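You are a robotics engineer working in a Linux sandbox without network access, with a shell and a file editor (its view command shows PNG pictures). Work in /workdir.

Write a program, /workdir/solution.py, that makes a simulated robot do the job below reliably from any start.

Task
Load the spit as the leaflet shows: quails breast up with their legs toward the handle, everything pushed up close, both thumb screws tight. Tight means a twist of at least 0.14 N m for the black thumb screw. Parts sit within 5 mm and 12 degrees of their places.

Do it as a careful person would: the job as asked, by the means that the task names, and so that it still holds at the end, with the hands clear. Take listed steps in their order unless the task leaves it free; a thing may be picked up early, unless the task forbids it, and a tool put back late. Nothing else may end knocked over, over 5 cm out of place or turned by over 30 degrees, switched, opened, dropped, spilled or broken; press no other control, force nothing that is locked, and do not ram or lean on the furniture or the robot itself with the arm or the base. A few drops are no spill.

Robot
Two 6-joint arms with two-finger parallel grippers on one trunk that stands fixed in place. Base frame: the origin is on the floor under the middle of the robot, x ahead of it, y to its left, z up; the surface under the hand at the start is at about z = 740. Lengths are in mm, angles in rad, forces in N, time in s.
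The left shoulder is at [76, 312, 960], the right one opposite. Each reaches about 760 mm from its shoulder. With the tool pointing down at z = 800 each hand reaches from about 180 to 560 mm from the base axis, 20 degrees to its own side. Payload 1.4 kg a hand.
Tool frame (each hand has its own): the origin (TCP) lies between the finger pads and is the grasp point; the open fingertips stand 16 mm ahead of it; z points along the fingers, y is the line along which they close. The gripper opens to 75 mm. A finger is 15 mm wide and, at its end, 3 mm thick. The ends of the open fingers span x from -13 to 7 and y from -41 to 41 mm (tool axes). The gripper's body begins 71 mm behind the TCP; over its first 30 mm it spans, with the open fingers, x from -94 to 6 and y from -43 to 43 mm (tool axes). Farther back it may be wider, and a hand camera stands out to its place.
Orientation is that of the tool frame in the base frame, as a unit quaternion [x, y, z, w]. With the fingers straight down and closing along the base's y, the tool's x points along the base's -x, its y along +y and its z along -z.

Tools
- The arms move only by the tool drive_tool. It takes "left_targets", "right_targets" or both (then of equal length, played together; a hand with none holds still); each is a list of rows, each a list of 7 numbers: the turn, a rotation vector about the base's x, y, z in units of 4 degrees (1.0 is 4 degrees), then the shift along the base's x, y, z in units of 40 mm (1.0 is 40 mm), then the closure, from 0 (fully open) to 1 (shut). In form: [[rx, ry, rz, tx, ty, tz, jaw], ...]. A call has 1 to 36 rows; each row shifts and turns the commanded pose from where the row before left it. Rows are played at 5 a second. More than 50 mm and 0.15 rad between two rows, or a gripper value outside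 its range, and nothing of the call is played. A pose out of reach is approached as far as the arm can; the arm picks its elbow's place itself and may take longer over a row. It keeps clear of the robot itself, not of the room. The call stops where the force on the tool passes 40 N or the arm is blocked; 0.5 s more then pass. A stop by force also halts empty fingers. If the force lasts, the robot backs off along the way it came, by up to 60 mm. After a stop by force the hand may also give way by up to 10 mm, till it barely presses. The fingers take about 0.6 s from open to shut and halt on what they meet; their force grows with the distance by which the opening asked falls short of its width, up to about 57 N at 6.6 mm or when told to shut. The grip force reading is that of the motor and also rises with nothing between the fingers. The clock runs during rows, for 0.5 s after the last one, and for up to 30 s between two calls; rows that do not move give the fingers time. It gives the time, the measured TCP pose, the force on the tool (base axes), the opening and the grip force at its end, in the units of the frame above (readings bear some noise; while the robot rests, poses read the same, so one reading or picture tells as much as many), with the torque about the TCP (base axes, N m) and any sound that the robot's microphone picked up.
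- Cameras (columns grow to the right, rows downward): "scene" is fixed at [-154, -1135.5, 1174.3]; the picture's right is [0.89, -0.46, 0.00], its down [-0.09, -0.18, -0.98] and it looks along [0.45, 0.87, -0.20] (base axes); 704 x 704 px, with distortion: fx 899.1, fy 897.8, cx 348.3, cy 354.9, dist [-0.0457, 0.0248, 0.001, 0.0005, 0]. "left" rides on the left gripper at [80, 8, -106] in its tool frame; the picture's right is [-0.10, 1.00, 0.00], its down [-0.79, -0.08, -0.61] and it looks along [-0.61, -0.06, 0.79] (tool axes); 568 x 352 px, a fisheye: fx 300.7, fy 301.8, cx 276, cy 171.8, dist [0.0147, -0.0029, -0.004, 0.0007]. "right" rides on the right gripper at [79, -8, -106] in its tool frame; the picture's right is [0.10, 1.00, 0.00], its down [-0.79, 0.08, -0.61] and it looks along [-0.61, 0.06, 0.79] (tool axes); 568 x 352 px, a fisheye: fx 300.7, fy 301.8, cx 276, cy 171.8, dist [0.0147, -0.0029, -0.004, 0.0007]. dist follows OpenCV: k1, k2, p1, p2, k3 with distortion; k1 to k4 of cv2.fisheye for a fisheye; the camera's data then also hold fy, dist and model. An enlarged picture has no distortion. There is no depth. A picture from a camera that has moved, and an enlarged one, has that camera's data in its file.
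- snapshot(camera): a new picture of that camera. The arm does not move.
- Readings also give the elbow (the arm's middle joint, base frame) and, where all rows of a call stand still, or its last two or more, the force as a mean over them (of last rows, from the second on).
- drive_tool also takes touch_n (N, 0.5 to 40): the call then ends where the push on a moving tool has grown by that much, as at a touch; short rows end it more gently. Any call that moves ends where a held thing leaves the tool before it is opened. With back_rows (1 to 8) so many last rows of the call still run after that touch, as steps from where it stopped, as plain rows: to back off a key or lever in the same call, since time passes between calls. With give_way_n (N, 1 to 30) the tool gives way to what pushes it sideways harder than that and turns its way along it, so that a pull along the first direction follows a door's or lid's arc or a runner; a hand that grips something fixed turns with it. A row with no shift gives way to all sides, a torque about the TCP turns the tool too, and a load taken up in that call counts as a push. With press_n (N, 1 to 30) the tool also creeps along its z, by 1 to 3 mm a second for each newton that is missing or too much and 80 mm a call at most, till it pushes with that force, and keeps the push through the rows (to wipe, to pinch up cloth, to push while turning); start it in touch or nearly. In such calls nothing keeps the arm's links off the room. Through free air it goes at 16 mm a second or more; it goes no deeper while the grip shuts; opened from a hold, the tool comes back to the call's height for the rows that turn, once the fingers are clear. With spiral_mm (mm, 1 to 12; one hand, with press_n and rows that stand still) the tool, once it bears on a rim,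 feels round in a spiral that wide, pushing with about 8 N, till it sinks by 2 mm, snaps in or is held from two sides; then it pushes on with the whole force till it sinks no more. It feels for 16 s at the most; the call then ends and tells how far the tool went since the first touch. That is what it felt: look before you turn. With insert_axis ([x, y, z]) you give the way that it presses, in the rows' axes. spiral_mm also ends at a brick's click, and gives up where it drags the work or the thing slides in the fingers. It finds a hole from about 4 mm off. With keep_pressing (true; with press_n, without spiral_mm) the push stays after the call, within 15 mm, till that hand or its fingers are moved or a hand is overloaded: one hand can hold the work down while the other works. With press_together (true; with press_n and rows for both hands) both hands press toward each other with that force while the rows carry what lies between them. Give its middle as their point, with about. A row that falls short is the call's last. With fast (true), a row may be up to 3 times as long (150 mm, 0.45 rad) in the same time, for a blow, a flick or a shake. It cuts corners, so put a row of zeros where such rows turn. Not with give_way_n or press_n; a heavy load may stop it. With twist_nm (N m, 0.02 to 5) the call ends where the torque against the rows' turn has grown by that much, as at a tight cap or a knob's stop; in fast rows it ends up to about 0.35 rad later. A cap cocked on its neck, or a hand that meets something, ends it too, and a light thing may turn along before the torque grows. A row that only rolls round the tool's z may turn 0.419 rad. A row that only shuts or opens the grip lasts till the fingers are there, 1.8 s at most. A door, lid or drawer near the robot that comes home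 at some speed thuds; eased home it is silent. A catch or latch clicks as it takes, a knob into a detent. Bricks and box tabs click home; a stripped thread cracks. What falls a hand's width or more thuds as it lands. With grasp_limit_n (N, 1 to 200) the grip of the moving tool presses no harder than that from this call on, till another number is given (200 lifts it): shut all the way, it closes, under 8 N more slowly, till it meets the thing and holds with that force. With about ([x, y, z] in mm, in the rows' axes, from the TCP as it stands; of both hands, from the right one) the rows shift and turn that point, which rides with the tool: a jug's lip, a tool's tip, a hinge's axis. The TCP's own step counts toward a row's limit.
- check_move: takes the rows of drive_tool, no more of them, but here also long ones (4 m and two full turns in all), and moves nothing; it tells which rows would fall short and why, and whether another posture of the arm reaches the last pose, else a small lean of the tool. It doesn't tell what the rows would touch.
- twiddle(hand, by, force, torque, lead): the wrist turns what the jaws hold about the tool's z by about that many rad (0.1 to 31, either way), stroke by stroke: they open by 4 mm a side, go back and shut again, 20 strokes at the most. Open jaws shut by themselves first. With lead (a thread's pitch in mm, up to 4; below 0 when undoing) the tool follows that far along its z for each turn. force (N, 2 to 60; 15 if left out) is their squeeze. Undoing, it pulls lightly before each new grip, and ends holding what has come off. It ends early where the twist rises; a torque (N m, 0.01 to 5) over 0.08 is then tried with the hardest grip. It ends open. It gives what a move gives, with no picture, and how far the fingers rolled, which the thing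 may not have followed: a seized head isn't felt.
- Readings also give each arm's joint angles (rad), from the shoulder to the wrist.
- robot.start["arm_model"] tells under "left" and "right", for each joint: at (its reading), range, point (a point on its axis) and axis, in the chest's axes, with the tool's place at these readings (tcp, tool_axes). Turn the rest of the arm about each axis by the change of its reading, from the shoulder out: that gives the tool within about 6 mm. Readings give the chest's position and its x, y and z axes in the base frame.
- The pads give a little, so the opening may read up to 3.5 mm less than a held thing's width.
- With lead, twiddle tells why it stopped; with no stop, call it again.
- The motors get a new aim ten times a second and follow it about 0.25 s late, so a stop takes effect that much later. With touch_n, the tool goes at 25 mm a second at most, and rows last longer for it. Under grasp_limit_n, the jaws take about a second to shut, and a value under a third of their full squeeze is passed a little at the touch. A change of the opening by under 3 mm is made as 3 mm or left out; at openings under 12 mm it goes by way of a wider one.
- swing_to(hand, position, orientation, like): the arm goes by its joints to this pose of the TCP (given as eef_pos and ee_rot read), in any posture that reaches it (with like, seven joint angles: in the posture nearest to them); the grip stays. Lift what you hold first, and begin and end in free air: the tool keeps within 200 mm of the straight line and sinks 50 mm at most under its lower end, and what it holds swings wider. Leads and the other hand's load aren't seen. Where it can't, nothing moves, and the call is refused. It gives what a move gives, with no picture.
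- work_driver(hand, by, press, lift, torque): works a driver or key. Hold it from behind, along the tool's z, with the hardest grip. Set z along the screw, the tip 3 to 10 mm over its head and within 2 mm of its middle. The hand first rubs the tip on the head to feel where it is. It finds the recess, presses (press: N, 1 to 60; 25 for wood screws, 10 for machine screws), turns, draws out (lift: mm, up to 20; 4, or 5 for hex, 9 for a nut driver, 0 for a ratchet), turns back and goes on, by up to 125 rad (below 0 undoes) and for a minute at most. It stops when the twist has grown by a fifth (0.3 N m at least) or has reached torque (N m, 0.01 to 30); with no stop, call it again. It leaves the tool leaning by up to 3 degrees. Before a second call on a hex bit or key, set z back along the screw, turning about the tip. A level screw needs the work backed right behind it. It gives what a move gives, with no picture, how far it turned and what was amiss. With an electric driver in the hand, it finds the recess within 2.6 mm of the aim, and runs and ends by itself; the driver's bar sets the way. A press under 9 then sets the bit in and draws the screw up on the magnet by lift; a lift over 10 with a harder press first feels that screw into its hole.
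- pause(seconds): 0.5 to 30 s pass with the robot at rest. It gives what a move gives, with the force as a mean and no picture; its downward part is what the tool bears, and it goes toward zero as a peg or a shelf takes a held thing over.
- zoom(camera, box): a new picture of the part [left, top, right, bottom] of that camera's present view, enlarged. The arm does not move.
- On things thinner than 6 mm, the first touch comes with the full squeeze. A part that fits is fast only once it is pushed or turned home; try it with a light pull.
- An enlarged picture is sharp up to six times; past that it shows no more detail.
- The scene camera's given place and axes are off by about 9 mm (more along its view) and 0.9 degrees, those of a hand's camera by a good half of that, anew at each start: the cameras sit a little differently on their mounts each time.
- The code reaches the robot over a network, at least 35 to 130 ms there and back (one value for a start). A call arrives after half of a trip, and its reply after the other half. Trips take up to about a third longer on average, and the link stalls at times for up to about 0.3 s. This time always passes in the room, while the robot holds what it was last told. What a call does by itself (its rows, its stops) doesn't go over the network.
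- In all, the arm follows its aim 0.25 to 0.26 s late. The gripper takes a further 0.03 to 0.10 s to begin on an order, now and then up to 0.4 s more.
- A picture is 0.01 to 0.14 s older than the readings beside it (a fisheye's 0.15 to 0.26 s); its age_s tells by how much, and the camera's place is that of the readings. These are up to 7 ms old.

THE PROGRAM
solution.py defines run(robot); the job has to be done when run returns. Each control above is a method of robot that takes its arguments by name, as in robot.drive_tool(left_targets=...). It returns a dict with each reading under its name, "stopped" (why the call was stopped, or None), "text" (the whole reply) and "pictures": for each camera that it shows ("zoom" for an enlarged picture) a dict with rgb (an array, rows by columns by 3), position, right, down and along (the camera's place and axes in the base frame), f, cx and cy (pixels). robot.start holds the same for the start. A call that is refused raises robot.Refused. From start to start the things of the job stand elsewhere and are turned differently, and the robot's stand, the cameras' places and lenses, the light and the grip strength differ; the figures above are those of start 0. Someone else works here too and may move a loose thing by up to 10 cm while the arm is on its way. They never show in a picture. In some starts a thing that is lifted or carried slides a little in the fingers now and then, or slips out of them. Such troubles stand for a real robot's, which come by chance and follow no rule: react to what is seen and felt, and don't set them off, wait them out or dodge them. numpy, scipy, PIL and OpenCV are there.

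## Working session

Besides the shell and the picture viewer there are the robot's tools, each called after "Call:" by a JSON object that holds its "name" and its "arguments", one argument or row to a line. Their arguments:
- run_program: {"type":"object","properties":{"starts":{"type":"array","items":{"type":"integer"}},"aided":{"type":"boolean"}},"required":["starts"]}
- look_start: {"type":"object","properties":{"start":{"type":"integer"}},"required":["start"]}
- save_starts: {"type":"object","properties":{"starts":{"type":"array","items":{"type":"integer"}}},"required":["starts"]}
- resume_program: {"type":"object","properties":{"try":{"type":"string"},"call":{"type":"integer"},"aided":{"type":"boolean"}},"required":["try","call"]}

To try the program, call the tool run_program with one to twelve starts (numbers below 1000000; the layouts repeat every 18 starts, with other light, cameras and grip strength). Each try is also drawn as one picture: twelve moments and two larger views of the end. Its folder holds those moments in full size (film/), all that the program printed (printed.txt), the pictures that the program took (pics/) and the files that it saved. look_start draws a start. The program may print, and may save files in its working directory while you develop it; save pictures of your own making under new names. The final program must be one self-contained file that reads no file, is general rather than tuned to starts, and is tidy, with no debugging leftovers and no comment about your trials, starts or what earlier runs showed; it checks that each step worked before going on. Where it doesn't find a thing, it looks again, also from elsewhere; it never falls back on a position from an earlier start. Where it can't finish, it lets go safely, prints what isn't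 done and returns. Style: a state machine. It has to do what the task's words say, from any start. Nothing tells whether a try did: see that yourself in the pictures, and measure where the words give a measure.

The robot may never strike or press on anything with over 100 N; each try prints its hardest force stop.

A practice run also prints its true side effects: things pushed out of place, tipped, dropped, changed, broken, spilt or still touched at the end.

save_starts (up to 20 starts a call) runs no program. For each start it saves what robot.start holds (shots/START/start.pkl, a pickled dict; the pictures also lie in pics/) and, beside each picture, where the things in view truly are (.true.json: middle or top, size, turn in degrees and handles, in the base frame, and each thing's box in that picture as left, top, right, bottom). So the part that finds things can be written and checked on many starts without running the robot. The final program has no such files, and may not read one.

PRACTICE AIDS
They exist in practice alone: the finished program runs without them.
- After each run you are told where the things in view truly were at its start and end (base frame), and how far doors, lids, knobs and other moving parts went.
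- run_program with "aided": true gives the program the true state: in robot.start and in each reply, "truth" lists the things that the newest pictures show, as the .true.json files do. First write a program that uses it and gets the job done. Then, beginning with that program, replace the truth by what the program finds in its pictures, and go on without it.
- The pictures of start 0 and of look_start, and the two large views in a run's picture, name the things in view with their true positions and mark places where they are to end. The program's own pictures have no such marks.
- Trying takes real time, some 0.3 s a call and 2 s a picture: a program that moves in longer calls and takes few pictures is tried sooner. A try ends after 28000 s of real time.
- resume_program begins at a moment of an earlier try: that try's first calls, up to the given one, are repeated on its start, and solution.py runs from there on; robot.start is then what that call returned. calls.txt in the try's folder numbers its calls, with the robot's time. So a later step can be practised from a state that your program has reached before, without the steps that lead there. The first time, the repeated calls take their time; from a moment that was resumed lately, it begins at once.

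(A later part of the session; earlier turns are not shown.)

```bash
cd /workdir && t(){ for c in $(grep "TROUBLE.*$2" runs/048_start$1/log.txt | awk '{print $1}' | head -${4:-1}); do echo "== $1"; ./S 048 $1 $((c-$3)) $((c+${5:-0})) 165 'identify\|STATE'; done; }; t 27 "did not get hold" 14 3; t 6 "does not go onto" 60 1 25; t 10 "does not sit" 16; t 14 "does not sit" 8; t 11 "round the bearing" 18
```

```text
== 27
 190   observe double fork 0.70 [578.2 13.0 751.1] y-133.1 r[0.0 0.1 -0.0] d[1.4 -0.4 0.2] TRUE [583, 13, 751] y-133 t0
 190   transfer left c5.5 [-35.0 3.6 12.0] x[57.2 -2.1 3.6] z[4.1 28.5 -49.5] to [365.0 -130.0 751.0] x[-57.3 0.0 0.0] z[0.0 0.0 57.3] 0.1s
 194   take double fork 0.56 [575.2 9.8 750.5] y-133.0 r[0.3 0.1 0.0] d[4.4 0.0 -0.5] TRUE [583, 13, 751] y-133 t0
 198 TROUBLE Trouble the fingers did not get hold of the double fork ['clear', 'transfer', 'lift', 'take', 'failure']
== 27
 210   observe double fork 0.75 [580.0 13.3 749.6] y-131.3 r[-0.0 0.0 1.8] d[-1.5 1.1 -1.4] TRUE [583, 13, 751] y-131 t0
 217   observe double fork 0.67 [578.4 13.9 748.7] y-130.9 r[0.5 -0.0 0.4] d[0.6 -1.5 -1.8] TRUE [583, 13, 751] y-131 t0
 217   transfer left c3.7 [-3.3 3.2 20.0] x[28.5 -44.6 -22.0] z[5.2 27.9 -49.8] to [400.0 -130.0 751.0] x[-57.3 0.0 0.0] z[0.0 0.0 57.3] 0.1s
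 221   take double fork 0.68 [576.9 11.2 750.0] y-130.9 r[0.5 -0.6 0.0] d[3.1 0.6 -0.1] TRUE [583, 13, 751] y-131 t0
 224 TROUBLE Trouble the fingers did not get hold of the double fork ['clear', 'transfer', 'lift', 'take', 'failure']
== 27
 278   observe double fork 0.72 [570.5 -33.4 751.2] y61.6 r[0.2 0.6 -0.4] d[-0.5 1.1 0.6] TRUE [575, -33, 751] y-118 t0
 278   transfer right c4.4 [-4.0 -10.0 16.3] x[-25.2 47.8 -19.2] z[27.5 -5.6 -49.9] to [400.0 -130.0 752.4] x[-55.5 0.0 -14.2] z[-14.2 0.0 55.5] 0.0s
 283   take double fork 0.66 [569.6 -30.7 750.7] y61.8 r[-0.3 0.2 0.2] d[1.9 2.1 -0.4] TRUE [575, -33, 751] y-118 t0
 289 TROUBLE Trouble the fingers did not get hold of the double fork ['clear', 'transfer', 'lift', 'take', 'failure']
== 6
 826   observe quail 0.75 [296.9 -90.2 766.3] y-82.9 r[-0.4 -0.6 0.0] d[-0.3 0.5 0.9] TRUE [299, -89, 771] y-83 t0
 826   observe quail 0.24 [298.9 -84.2 762.3] y105.2 r[0.2 0.2 8.1] d[5.7 -2.7 -3.9] TRUE [299, -89, 771] y-83 t0
 829   take quail 0.79 [298.3 -90.9 766.3] y-83.2 r[0.6 0.1 -0.3] d[0.9 1.3 0.0] TRUE [299, -89, 771] y-83 t0
 835   took right quail 53.3 [-4.0 0.0 7.0] x[57.3 0.0 0.0] z[0.0 0.0 -57.3]
 838   check_hold quail 0.74 [295.6 -90.5 784.7] y-82.6 r[-0.2 -0.8 0.7] d[-2.4 -0.6 -3.1] TRUE [299, -90, 792] y-83 t0
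 843   check_hold quail 0.78 [486.3 -209.9 817.0] y-89.6 r[-0.3 0.5 -0.0] d[-0.5 -0.2 -0.8] TRUE [489, -210, 826] y-90 t1
 853   slide right 8.2/32.0 r[-0.5 -0.2 -0.1] d[-0.1 -0.4 0.2] 53.3
 855   slide right 8.1/7.8 r[-0.1 0.3 0.0] d[-1.5 -0.0 -0.9] 53.3
 858   check_hold quail 0.81 [488.1 -211.8 819.3] y-89.9 r[-0.4 0.7 0.2] d[0.5 -0.9 -0.4] TRUE [490, -213, 829] y-90 t3
 864   slide right 7.5/32.0 r[-1.0 -0.2 -0.0] d[0.8 -0.0 -0.1] 53.3
 866   slide right 6.9/7.3 r[-0.4 -0.1 0.1] d[1.5 0.0 0.2] 53.3
 869   check_hold quail 0.70 [488.6 -209.8 821.2] y-89.2 r[-0.0 -0.2 0.6] d[0.7 0.5 0.2] TRUE [491, -211, 830] y-90 t6
 876   slide right 7.2/32.0 r[-0.5 0.2 -0.0] d[-1.3 -0.5 -0.1] 53.3
 879   slide right 22.0/6.7 r[-2.2 -0.8 -1.0] d[3.7 0.0 3.7] 53.3
 879 TROUBLE Trouble the quail does not go onto the rod 'mount', 'thread']
 888   slide right 17.1/19.0 r[0.2 -0.2 0.1] d[0.8 0.9 0.0] 53.3
 888   let_go quail [378.4 -190.2 -58.3] x[56.7 8.2 -0.2] z[0.2 0.3 57.3]
 902   observe quail 0.77 [296.6 -89.9 766.6] y-82.3 r[0.7 -0.3 -0.7] d[-0.0 -1.0 5.1] TRUE [299, -89, 771] y-83 t0
 902   observe quail 0.24 [291.2 -79.3 769.3] y95.8 r[-0.2 -0.0 -1.9] d[11.2 4.0 2.8] TRUE [299, -89, 771] y-83 t0
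== 10
 422   slide right 5.8/6.0 r[0.1 0.2 0.2] d[-1.1 0.0 -0.4] 53.9
 425   check_hold quail 0.44 [536.0 -260.0 819.4] y-90.9 r[0.6 1.0 -0.6] d[-2.3 2.0 -0.9] TRUE [540, -260, 826] y-90 t9
 433   slide right 9.6/32.0 r[-0.9 0.2 -1.0] d[0.1 -0.6 -2.1] 53.9
 435   slide right 9.8/8.8 r[-0.2 0.1 -0.1] d[-0.3 0.0 0.0] 53.9
 438   check_hold quail 0.33 [535.7 -266.3 819.9] y-95.7 r[-0.7 1.0 -5.2] d[3.3 0.1 -0.1] TRUE [541, -265, 825] y-90 t14
 438 TROUBLE Trouble the quail does not sit in the fingers as it should 'mount', 'thread', 'check_hold']
== 14
 514   took right quail 54.8 [-4.0 -0.6 6.9] x[-57.3 0.0 0.0] z[0.0 11.4 -56.2]
 517   check_hold quail 0.32 [454.4 -307.1 784.0] y-76.7 r[1.0 -1.0 0.2] d[-3.0 4.6 -1.3] TRUE [452, -310, 772] y-86 t9
 517 TROUBLE Trouble the quail does not sit in the fingers as it should 'fetch', 'check_hold']
== 11
 246   observe bearing 0.88 [473.9 -26.6 755.6] y30.6 r[6.7 -0.0 0.9] d[1.9 -1.3 -0.4] TRUE [476, -26, 756] y31 t34
 250   take bearing 0.94 [471.0 -26.6 755.2] y31.7 r[-0.0 -0.8 0.7] d[-2.5 1.2 0.9] TRUE [476, -26, 756] y31 t34
 256   settle miss 3.6 r[-0.1 -0.4 0.1] d[1.8 1.2 2.8] take
 259   settle miss 5.6 r[-1.1 0.8 -0.3] d[-2.8 -2.5 -3.6] take
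 259 TROUBLE Trouble the fingers do not get round the bearing ['<module>', 'fetch', 'lift', 'take', 'failure']
```

```bash
cd /workdir && ls && wc -l src/*.py && cat e.py && cat build.sh
```

```text
L
LG
S
__pycache__
build.sh
dev.py
e.py
ed1.py
ed10.py
ed11.py
ed12.py
ed13.py
ed2.py
ed3.py
ed4.py
ed5.py
ed6.py
ed7.py
ed8.py
ed9.py
exp10.py
exp5.py
exp6.py
exp7.py
exp8.py
exp9.py
exp_common.py
layouts.py
lg.py
lib.py
lint.py
m1.txt
m2.py
m2.txt
mj.py
mock.py
mont.py
mp.py
o1.txt
o2.txt
old
pics
q1.py
q2.py
q3.py
q4.py
q5.py
q6.py
q7.py
qb.py
qe.py
qm.py
qm2.py
qm3.py
qo.py
qt.py
qt2.py
qt3.py
qt4.py
qt5.py
qt6.py
qv.py
rodcases.pkl
runs
screw_dev.py
shots
show_truth.py
skills_dev.py
solution.py
src
start0
state
surveys
t1.py
t10.py
t11.py
t12.py
t13.py
t14.py
t15.py
t16.py
t17.py
t18.py
t19.py
t2.py
t20.py
t21.py
t22.py
t23.py
t24.py
t25.py
t26.py
t27.py
t3.py
t30.py
t31.py
t32.py
t33.py
t34.py
t35.py
t36.py
t37.py
t38.py
t39.py
t4.py
t40.py
t41.py
t42.py
t43.py
t44.py
t45.py
t5.py
t5m.py
t6.py
t7.py
t8.py
t9.py
tv.py
v
   170 src/a_base.py
   395 src/b_robot.py
   153 src/c_calib.py
   167 src/d_shapes.py
   138 src/e_fit.py
   185 src/f_world.py
   174 src/g_parts.py
   193 src/h_plans.py
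   159 src/i_hands.py
   277 src/j_scan.py
   354 src/k_rod.py
   149 src/l_screws.py
   368 src/m_job.py
  2882 total
import glob
def files(): return sorted(glob.glob('/workdir/src/*.py'))
def sub(a,b,path=None,all=False):
    hits=[f for f in ([path] if path else files()) if a in open(f).read()]
    assert len(hits)==1 or (all and hits),(hits,a[:70])
    for f in hits:
        s=open(f).read(); assert all or s.count(a)==1,('many',a[:70]); open(f,'w').write(s.replace(a,b))
def cut(a,b,new):
    """replace from a up to (not including) b"""
    hits=[f for f in files() if a in open(f).read()]; assert len(hits)==1,(hits,a[:70])
    s=open(hits[0]).read(); assert s.count(a)==1,('many',a); i=s.index(a); j=s.index(b,i+1) if b else len(s); open(hits[0],'w').write(s[:i]+new+s[j:])
#!/bin/bash
# lib.py = library + development helpers; solution.py = that + an experiment file
cd /workdir; cat src/[a-z]_*.py exp_common.py > lib.py; cat lib.py $1 > solution.py; python3 -m py_compile solution.py
```

```bash
cd /workdir && cat src/a_base.py src/b_robot.py
```

```text
"""Loads a quail spit with a two-armed robot, as the leaflet shows."""
import collections
import contextlib
import copy
import functools
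import heapq
import itertools

import cv2
import numpy as np
from scipy.linalg import block_diag
from scipy.sparse.csgraph import dijkstra
from scipy.spatial.transform import Rotation

# ---------------------------------------------------------------------------
# Geometry helpers (mm, rad; poses are 4 x 4 matrices)
# ---------------------------------------------------------------------------
EX, EY, EZ = np.eye(3)
deg = np.radians


def turn(vector):
    return cv2.Rodrigues(np.asarray(vector, float))[0]


def turn_vector(matrix):
    return Rotation.from_matrix(matrix).as_rotvec()


def pose(rotation=None, position=(0, 0, 0)):
    T = np.eye(4)
    if rotation is not None:
        T[:3, :3] = rotation
    T[:3, 3] = position
    return T


def inverse(T):
    return pose(T[:3, :3].T, -T[:3, :3].T @ T[:3, 3])


def apply(T, points):
    return np.asarray(points, float) @ T[:3, :3].T + T[:3, 3]


def shifted(T, shift):
    return pose(T[:3, :3], T[:3, 3] + shift)


def turned(T, vector, about):
    """T turned by a rotation vector about a point, both in the base frame."""
    R = turn(vector)
    return pose(R @ T[:3, :3], about + R @ (T[:3, 3] - about))


def difference(A, B):
    """Rotation vector and shift that lead from pose B to pose A."""
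    return np.r_[turn_vector(A[:3, :3] @ B[:3, :3].T), A[:3, 3] - B[:3, 3]]


def between(A, B, share):
    d = difference(B, A) * share
    return pose(turn(d[:3]) @ A[:3, :3], A[:3, 3] + d[3:])


def unit(v):
    v = np.asarray(v, float)
    return v / np.maximum(np.linalg.norm(v, axis=-1, keepdims=True), 1e-12)


def norm(v):
    return np.linalg.norm(v, axis=-1)


def skew(v):
    return np.cross(np.eye(3), v[..., None, :])


def axes_from(y, z):
    """Rotation with the given z axis and its y axis as near as can be to y."""
    z = unit(z)
    x = unit(np.cross(y, z))
    return np.c_[x, np.cross(z, x), z]


class Trouble(Exception):
    """A step did not work out."""


class Missing(Trouble):
    """A part is not where it was thought to be."""


class Stuck(Exception):
    """There is no point in trying on."""


# ---------------------------------------------------------------------------
# Arm kinematics (side: +1 left, -1 right)
# ---------------------------------------------------------------------------
JOINT_LOW = np.array([-2.583, -1.536, 0.035, -1.536, 0.035, -2.059])
JOINT_HIGH = np.array([3.019, 2.059, 3.054, 1.536, 3.107, 2.059])
UPPER_ARM, FOREARM, ELBOW_BEND, WRIST_LINK = 264.0, 252.24, 0.2402, 74.1
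WRIST_TO_TCP = np.array([44.0, 0.0, 166.3])
BORNE = np.array([1.2, 1.0, 0.45, 0.95]) * (np.arange(4) >= np.array([[4], [0], [1], [2], [3], [4]]))  # kg on each joint


def shoulder(side):
    return np.array([60.0, 300.0 * side, 960.0])


def chain(q, side):
    """Tool pose, and a point on each joint's axis with that axis."""
    out = np.array([np.cos(q[0]), -side * np.sin(q[0]), 0.0])
    across = np.array([-out[1], out[0], 0.0])

    def link(angle):
        return out * np.sin(angle) + EZ * np.cos(angle)

    pitch = q[1] + q[2] + q[3]
    p0 = shoulder(side)
    p1 = p0 + 20 * out
    p2 = p1 + UPPER_ARM * link(q[1])
    p3 = p2 + FOREARM * link(q[1] + q[2] - ELBOW_BEND)
    p4 = p3 + WRIST_LINK * link(pitch)
    swing = link(pitch - np.pi / 2)
    R = np.array([-swing, across, link(pitch)]).T
    R = turn(swing * side * (q[4] - np.pi / 2)) @ R @ turn(-side * q[5] * EZ)
    axes = np.array([-side * EZ, across, across, across, side * swing, -side * R[:, 2]])
    return pose(R, p4 + R @ WRIST_TO_TCP), np.array([p0, p1, p2, p3, p4, p4]), axes


def forward(q, side):
    return chain(q, side)[0]


def jacobian(q, side):
    """Rows: turn (rad) and shift (mm) of the tool for each joint."""
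    T, points, axes = chain(q, side)
    return np.r_[axes.T, np.cross(axes, T[:3, 3] - points).T]


def solve_joints(T, side):
    """Joint angles for a tool pose, or None beyond the arm's length."""
    R = T[:3, :3]
    wrist = T[:3, 3] - R @ WRIST_TO_TCP - shoulder(side)
    heading = np.arctan2(wrist[1], wrist[0])
    out = np.array([np.cos(heading), np.sin(heading), 0.0])
    z = R[:, 2]
    pitch = np.arctan2(z @ out, z[2]) % (2 * np.pi)
    swing = EZ * np.sin(pitch) - out * np.cos(pitch)
    u = wrist @ out - 20 - WRIST_LINK * np.sin(pitch)
    v = wrist[2] - WRIST_LINK * np.cos(pitch)
    c = (u * u + v * v - UPPER_ARM ** 2 - FOREARM ** 2) / (2 * UPPER_ARM * FOREARM)
    if abs(c) > 1:
        return None
    elbow = np.arccos(c)
    lean = np.arctan2(u, v) - np.arctan2(FOREARM * np.sin(elbow), UPPER_ARM + FOREARM * c)
    sideways = np.clip(z[1] * out[0] - z[0] * out[1], -1, 1)
    return np.array([-side * heading, lean, elbow + ELBOW_BEND, pitch - lean - elbow - ELBOW_BEND,
                     np.pi / 2 + side * np.arcsin(sideways),
                     -side * np.arctan2(swing @ R[:, 1], -swing @ R[:, 0])])


def gravity_load(q, side):
    """The torque (N m) that the arm's own weight puts on each joint."""
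    T, points, axes = chain(q, side)
    centres = np.r_[(points[1:4] + points[2:5]) / 2, [points[4] + 65 * T[:3, 2]]]
    levers = (centres[:, :2] - points[:, None, :2]) * BORNE[..., None]
    return (axes[:, 1::-1] * [1, -1] * levers.sum(1)).sum(1) * 9.8e-3

# ---------------------------------------------------------------------------
# Cameras
# ---------------------------------------------------------------------------
class View:
    """A picture with the calibrated pose of its camera."""

    def __init__(self, picture, T):
        self.rgb = picture["rgb"]
        self.T = T
        self.focal = np.array([picture["f"], picture.get("fy", picture["f"])], float)
        self.centre = np.array([picture["cx"], picture["cy"]], float)
        self.dist = picture["dist"] if picture.get("model") == "fisheye" else None
        self.size = np.array(self.rgb.shape[1::-1])
        self.blind = np.zeros(self.rgb.shape[:2], bool)
        self.screens = []

    @property
    def eye(self):
        return self.T[:3, 3]

    def scale(self, point):
        """Pixels to a millimetre at a point."""
        return self.focal[0] / norm(point - self.eye)

    def slopes(self, blur):
        """Change of log brightness over one blur width: along columns and rows, for each colour."""
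        return self._slopes(2 ** (round(2 * np.log2(blur)) / 2))

    @functools.lru_cache(maxsize=10)
    def _slopes(self, blur):
        smooth = cv2.GaussianBlur(np.log(self.rgb.astype(np.float32) + 25), (0, 0), blur)
        return np.concatenate([cv2.Sobel(smooth, -1, *way, ksize=1, scale=blur / 2) for way in ((1, 0), (0, 1))], 2)

    def _fisheye(self, angle):
        return 1 + sum(k * angle ** (2 * i + 2) for i, k in enumerate(self.dist))

    def project(self, points):
        local = (np.asarray(points, float) - self.eye) @ self.T[:3, :3]
        if self.dist is None:
            scale = 1 / np.maximum(local[..., 2], 1e-3)
        else:
            radius = np.maximum(norm(local[..., :2]), 1e-9)
            angle = np.minimum(np.arctan2(radius, local[..., 2]), 1.5)
            scale = angle * self._fisheye(angle) / radius
        return local[..., :2] * scale[..., None] * self.focal + self.centre

    def local_rays(self, pixels):
        xy = (np.asarray(pixels, float) - self.centre) / self.focal
        if self.dist is None:
            return unit(np.concatenate([xy, np.ones_like(xy[..., :1])], -1))
        radius = angle = np.maximum(norm(xy), 1e-9)
        for _ in range(5):
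            angle = radius / self._fisheye(angle)
        return np.concatenate([xy * (np.sin(angle) / radius)[..., None], np.cos(angle)[..., None]], -1)

    def cover(self, things, above=0.0, border=1.2):
        """Marks the part of the picture that things take up as blind, but for pieces that are not above a height."""
        mask = self.blind.astype(np.uint8)
        for thing in things:
            for corners in thing.shape.pieces:
                corners = apply(thing.T, corners)
                if ((corners - self.eye) @ self.T[:3, 2]).min() > 10 and corners[:, 2].max() > above:
                    hull = cv2.convexHull(np.clip(self.project(corners), -9000, 9000).astype(np.int32))
                    cv2.fillConvexPoly(mask, hull, 1)
                    cv2.polylines(mask, [hull], True, 1, 1 + int(2 * border * self.scale(thing.place)))
        self.blind = mask > 0

    def shows(self, pixels, border=2):
        """Which pixels lie in the picture and are not hidden by the hand."""
        inside = ((pixels >= border) & (pixels < self.size - 1 - border)).all(-1)
        index = np.where(inside[..., None], np.rint(pixels), 0).astype(int)
        return inside & ~self.blind[index[..., 1], index[..., 0]]


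def camera_pose(picture):
    axes = np.array([picture["right"], picture["down"], picture["along"]], float).T
    return pose(Rotation.from_matrix(axes).as_matrix(), picture["position"])


# ---------------------------------------------------------------------------
# Arms: soft joints with friction and backlash, driven through Cartesian rows
# ---------------------------------------------------------------------------
FRICTION = np.array([[7.2, 8.2, 8.6, 20.2, 16.3, 15.3], [0, 2.4, 1.9, 3.6, 7.5, 0]]) * 1e-3  # rad, and rad for each N m
SAG = np.array([[0, -1.1, -5.5, 0, 0, 0], [0, -0.5, 0.5, 0, -4.2, 0]]) * 1e-3
BACKLASH = deg([0.19, 0.07, 0.0, 0.04, 0.09, 0.08])
STIFFNESS = np.array([75.0, 75.0, 75.0, 10.0, 10.0, 10.0])
GIVE = deg([0.0, 0.07, 0.045, 0.5, 0.55, 0.0])
WORKING_POSTURE = np.array([0.0, 0.3, 1.8, 1.04, np.pi / 2, 0.0])
FULL_OPENING = 75.0


class Arm:
    """One arm. Its poses and joint angles are the true ones, after calibration."""

    def __init__(self, robot, name, side):
        self.robot, self.name, self.side, self.partner = robot, name, side, None
        self.motors = np.delete(robot.start["arm_model"][name]["at"], 2)
        self.command = forward(self.motors, side)
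        self.aim = self.motors.copy()
        self.wide_picture = robot.start["pictures"][name]
        self.nominal_mount = inverse(self.command) @ camera_pose(self.wide_picture)
        self.set_calibration(np.zeros(19))
        self.play = np.zeros(6)
        self.own_lag, self.recent_lag = np.zeros((2, 6)), np.zeros(6)
        self.way, self.taut, self.strain = np.zeros(6), np.zeros(6), np.zeros(6)
        self.opening = self.width = FULL_OPENING
        self.stopped, self.in_step, self.rested, self.calls = None, False, False, 0
        self.held, self.grasp, self.held_width, self.taken_at = None, None, 0.0, None

    def set_calibration(self, values):
        """Six joint offsets, the camera's mount, the shoulder's turn, the tool's shift and the amount of backlash."""
        self.calibration, self.offsets, self.slack = values, values[:6], 1 + values[18]
        self.mount = self.nominal_mount @ pose(turn(values[6:9]), values[9:12])
        self.base = turned(np.eye(4), values[12:15], shoulder(self.side))
        exact, offset = (forward(WORKING_POSTURE + share * self.offsets, self.side)[:3, 3] for share in (0, 1))
        self.shift = exact - offset + values[15:18]

    def shift_at(self, q):
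        """The tool's shift makes up for the joint offsets in the working posture; it fades as the arm stretches."""
        bend = (q[2] - ELBOW_BEND) / 2
        x, y, z = self.shift
        lengthwise = np.sin(q[1] + bend) * (x * np.cos(q[0]) - y * self.side * np.sin(q[0])) + z * np.cos(q[1] + bend)
        return self.shift * min(1, 36 * np.sin(bend) / max(abs(lengthwise), 1e-6))

    def joints_for(self, motors, play):
        q = motors + self.offsets + play * self.slack
        return q + GIVE * gravity_load(q, self.side)

    def motors_for(self, q):
        return q - self.offsets - GIVE * gravity_load(q - GIVE * gravity_load(q, self.side), self.side)

    def tool_at(self, q):
        return self.base @ shifted(forward(q, self.side), self.shift_at(q))

    @property
    def q(self):
        return self.joints_for(self.motors, self.play)

    @property
    def tool(self):
        return self.tool_at(self.q)

    @property
    def held_pose(self):
        return self.tool @ inverse(self.grasp)

    def reach(self, T, margin=0.07):
        """Joint angles for a tool pose, or None if a joint would be near its end."""
        T, shift = inverse(self.base) @ T, 0.3 * self.shift
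        for _ in range(6):
            q = solve_joints(shifted(T, -shift), self.side)
            if q is None:
                return None
            used, shift = shift, self.shift_at(q)
            if norm(shift - used) < 0.1:
                break
        if q[2] < ELBOW_BEND + 0.22 + 2 * margin:
            return None
        motors = q - self.offsets
        return q if min((motors - JOINT_LOW).min(), (JOINT_HIGH - motors).min()) > margin else None

    # -- readings
    def read(self, reply):
        motors = np.delete(reply[self.name + "_joint angles"], 2)
        self.play = np.clip(self.play - (motors - self.motors), -BACKLASH, BACKLASH)
        self.motors = motors
        self.width, self.stopped, self.rested = reply[self.name + "_width"], reply["stopped"], False

    def rest(self):
        """The joints creep on for a moment after a move, and pictures lag."""
        if not self.rested:
            self.read(self.robot.pause(seconds=0.5))
            self.rested = True

    def lose_aim(self, reason):
        """After a stop the robot aims at where the arm stands; that is known only roughly until the next swing."""
        self.stopped, self.in_step = reason, False
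        self.aim, self.taut, self.strain = self.motors.copy(), np.zeros(6), np.zeros(6)
        self.command = forward(self.aim, self.side)

    def regain_aim(self):
        """Gives the robot an absolute aim, so that its rows count from a known pose again."""
        self.aim, self.taut = np.clip(self.motors, JOINT_LOW + 0.03, JOINT_HIGH - 0.03), np.zeros(6)
        self.command = forward(self.aim, self.side)
        try:
            self.read(self.robot.swing_to(hand=self.name, position=self.command[:3, 3].tolist(),
                                          orientation=Rotation.from_matrix(self.command[:3, :3]).as_quat().tolist(),
                                          like=np.insert(self.aim, 2, 0).tolist()))
            self.in_step, self.calls = True, 0
        except self.robot.Refused:
            pass

    def keep_in_step(self):
        """In free air: regains the aim if it is lost, or if it may have drifted over many calls."""
        if not self.in_step or (self.calls > 35 and not self.held):
            self.regain_aim()

    def snapshot(self):
        self.rest()
        return self._view(self.robot.snapshot(camera=self.name)["pictures"][self.name])

    def zoom(self, point, size):
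        """Enlarged picture of about so many mm round a point."""
        self.rest()
        wide = View(self.wide_picture, self.tool @ self.mount)
        half = np.clip(wide.focal[0] * size / 2 / norm(point - wide.eye), 40, wide.size[1] / 2 - 1)
        middle = np.clip(wide.project(point), half, wide.size - half - 0.01)
        box = [float(v) for v in np.r_[middle - half, middle + half]]
        return self._view(self.robot.zoom(camera=self.name, box=box)["pictures"]["zoom"])

    def _view(self, picture):
        view = View(picture, self.tool @ self.mount)
        view.cover(hand_at(self.tool, self.width))
        return view

    # -- rows
    def lag_at(self, q, way):
        """How far each joint stays behind its aim when it comes to q, going its way (+1 or -1)."""
        load = gravity_load(q, self.side)
        own = np.where(way > 0, *self.own_lag) * np.abs(way)
        return SAG[0] + SAG[1] * load + way * (FRICTION[0] + FRICTION[1] * np.abs(load)) + own

    def aims_along(self, path, load=None):
        """Motor aims that make the joints follow a path in spite of their friction and backlash.

        load is the torque (N m) and force (N) that the tool is to exert by the end of the path."""
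        aims = []
        previous = start = self.q
        lead = self.aim - self.strain - self.motors - self.play * self.slack
        first_strain, self.strain = self.strain, np.zeros(6)
        if load is not None:
            self.strain = jacobian(path[-1], self.side).T @ (load * [1, 1, 1, 1e-3, 1e-3, 1e-3]) / STIFFNESS
        for i, q in enumerate(path):
            moves = np.abs(q - previous) > 0.0011
            self.way = np.where(moves, np.sign(q - previous), self.way)
            self.taut = np.where((self.way == self.taut) & (np.abs(q - start) < 0.15), self.taut, 0)
            lag = self.lag_at(q, self.way) + self.recent_lag * np.exp(-norm(q - start)) - 0.002 * self.way * (self.taut == 0)
            lead = np.where(moves, lag + self.way * BACKLASH * self.slack, lead)
            previous = np.where(moves, q, previous)
            strain = first_strain + (self.strain - first_strain) * (i + 1) / len(path)
            aims.append(self.motors_for(previous) + lead + strain)
        return aims

    def rows_to(self, aims, openings):
        """Rows of drive_tool that lead through the motor aims."""
        rows = []
        for aim, opening in zip(aims, openings):
            aim = np.clip(aim, JOINT_LOW + 0.01, JOINT_HIGH - 0.01)
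            aim[2] = max(aim[2], ELBOW_BEND + 0.12)
            size = difference(forward(aim, self.side), self.command)
            count = int(max(norm(size[:3]) / 0.135, norm(size[3:]) / 45)) + 1
            for share in np.arange(1, count + 1) / count:
                T = forward(self.aim + (aim - self.aim) * share, self.side)
                step = difference(T, self.command)
                closure = float(np.clip(1 - opening / FULL_OPENING, 0, 1))
                rows.append([*map(float, step[:3] / deg(4)), *map(float, step[3:] / 40), closure])
                self.command = T
            self.aim, self.opening = aim, opening
        return rows

    def learn_lag(self, before):
        """Notes how far each joint stays behind its aim after a move in free air."""
        step = self.motors - before
        self.recent_lag *= np.exp(-norm(step))
        surprise = np.clip(self.aim - self.motors - self.lag_at(self.q, self.way) - self.recent_lag, -0.02, 0.02)
        moved = step * self.way > 0.001
        stuck = ~moved & (surprise * self.way > -0.002) & (self.way != 0)
        self.own_lag += 0.08 * surprise * moved * [self.way > 0, self.way < 0]
        self.recent_lag += 0.6 * surprise * moved + (surprise + 0.0005 * self.way) * stuck
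        self.own_lag, self.recent_lag = np.clip(self.own_lag, -0.012, 0.012), np.clip(self.recent_lag, -0.022, 0.022)
        self.taut = np.where(moved | stuck, self.way, self.taut)

    # -- paths
    def joint_path(self, goal, start=None):
        start = self.q if start is None else start
        marks = [forward(start + (goal - start) * s, self.side) for s in np.linspace(0, 1, 5)]
        steps = np.array([difference(b, a) for a, b in zip(marks, marks[1:])])
        rows = max(norm(steps[:, :3]).sum() / 0.12, norm(steps[:, 3:]).sum() / 39, np.abs(goal - start).max() / 0.15)
        return [start + (goal - start) * s for s in eased(rows)]

    def straight_path(self, goal, step=12.0, start=None):
        start = self.tool if start is None else start
        d = difference(goal, start)
        rows = max(norm(d[3:]) / step, norm(d[:3]) * 200 / step)
        path = [self.reach(between(start, goal, s), 0.02) for s in eased(rows)]
        path = list(itertools.dropwhile(lambda q: q is None, path))
        if not path or any(q is None for q in path):
            raise Trouble("a straight move leaves the reach of the %s arm" % self.name)
        return path

    # -- moves
    def follow(self, path, load=None, opening=None, **options):
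        opening = self.opening if opening is None else opening
        before = self.motors
        aims = self.aims_along(path, load)
        drive({self: self.rows_to(aims + aims[-1:], itertools.repeat(opening))}, **options)
        if load is None and not self.stopped:
            self.learn_lag(before)
        if self.held and self.stopped:
            self.read(self.robot.pause(seconds=1.0) | {"stopped": self.stopped})
        if self.held and self.width < 0.6 * self.held_width:
            thing, self.held = self.held, None
            thing.put(self.held_pose)
            raise Missing("the %s has slipped out of the %s hand" % (thing.name, self.name))

    def settle(self, goal, tolerance=1.0, tries=6, loose=()):
        """Works the tool onto a pose, moving as few joints as will do, since each one sticks and slips.

        Along the directions in loose the place matters little. Returns the miss that is left."""
        weights = np.diag([90.0, 90.0, 90.0, 1.0, 1.0, 1.0])
        for direction in loose:
            weights[3:, 3:] -= 0.75 * np.outer(direction, direction)
        for attempt in range(tries + 1):
            miss = weights @ difference(goal, self.tool)
            if norm(miss) < tolerance or attempt == tries:
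                return norm(miss)
            q, options = self.q, []
            effects = weights @ jacobian(q, self.side)
            for chosen in itertools.product((0, 1), repeat=6):
                step = np.linalg.lstsq(effects * chosen, miss, rcond=1e-6)[0]
                step /= max(1, np.abs(step).max() / 0.09, -step[2] / max(q[2] - ELBOW_BEND - 0.22, 1e-3))
                scatter = np.where(np.sign(step) == self.taut, 0.0018, 0.003) + np.maximum(0.004 - np.abs(step), 0)
                options.append((norm(miss - effects @ step) ** 2 + ((effects * chosen * scatter) ** 2).sum(), step))
            self.follow([q + min(options[1:], key=lambda option: option[0])[1]])

    def glide(self, goal, step=12.0, **options):
        self.follow(self.straight_path(goal, step), **options)

    def slide(self, start, direction, distance, limit, step=10.0, free=0.0):
        """Moves the tool along a line from the pose start, pushing with at most limit N. Returns how far it got.

        Up to the distance free nothing is expected in the way."""
        force, stuck = 0.0, False
        done = (self.tool[:3, 3] - start[:3, 3]) @ direction
        while done < distance - 1.2:
            ahead = min(done + (3 if stuck else np.clip(free - done, step, 70 if self.held else 40)), distance)
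            unloaded = ahead <= free and force < 1 and not self.held
            self.follow(self.straight_path(shifted(start, ahead * direction), np.clip((ahead - done) / 3, 5, 20)),
                        load=None if unloaded else np.r_[0, 0, 0, force * direction])
            before, done = done, (self.tool[:3, 3] - start[:3, 3]) @ direction
            stuck = done - before < 0.3 * (ahead - before)
            if not self.in_step:
                self.regain_aim()
                break
            if stuck and force >= limit:
                break
            force = np.clip(force + (0.5 * limit if stuck else 0.15 * (ahead - done)), 0, limit)
        if force > 1:
            self.follow([self.q], load=np.zeros(6))
        return done

    def relax(self):
        """Takes the strain out of the joints, so that the hand stays put when it lets go."""
        self.strain, self.taut = np.zeros(6), np.zeros(6)
        drive({self: self.rows_to([self.motors + self.lag_at(self.q, np.zeros(6))], [self.opening])})

    def glide_toward(self, goal, step=8.0, **options):
        """Moves the tool as far toward a pose as the arm can reach."""
        for share in np.linspace(1, 0.1, 10):
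            if self.reach(between(self.tool, goal, share), 0.03) is not None:
                return self.glide(between(self.tool, goal, share), step, **options)

    def withdraw(self, shift):
        self.glide_toward(shifted(self.tool, shift))

    def set_fingers(self, opening, **options):
        drive({self: self.rows_to([self.aim], [opening])}, **options)


def eased(rows):
    """Shares of a way, one for each row, that start and end gently."""
    count = int(np.ceil(rows)) + (2 if rows > 2 else 0)
    speed = np.minimum(1, np.minimum(np.arange(1, count + 1), np.arange(count, 0, -1) - 0.4) / 2.2)
    return np.cumsum(speed) / speed.sum() if count > 1 else np.ones(1)


def drive(rows_of, **options):
    """Plays rows for one arm or both. A stop of one resets the aim of both."""
    count = max(map(len, rows_of.values()))
    padded = {arm: rows + [[0.0] * 6 + rows[-1][6:]] * (count - len(rows)) for arm, rows in rows_of.items()}
    robot = next(iter(rows_of)).robot
    for first in range(0, count, 36):
        reply = robot.drive_tool(**{arm.name + "_targets": rows[first:first + 36] for arm, rows in padded.items()},
                                 **options)
        for arm in rows_of:
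            arm.read(reply)
            arm.calls += 1
        if reply["stopped"] or any("out of reach" in key for key in reply):
            for either in (arm, arm.partner):
                either.read(reply)
                either.lose_aim(reply["stopped"] or "out of reach")
            break
    return reply
```

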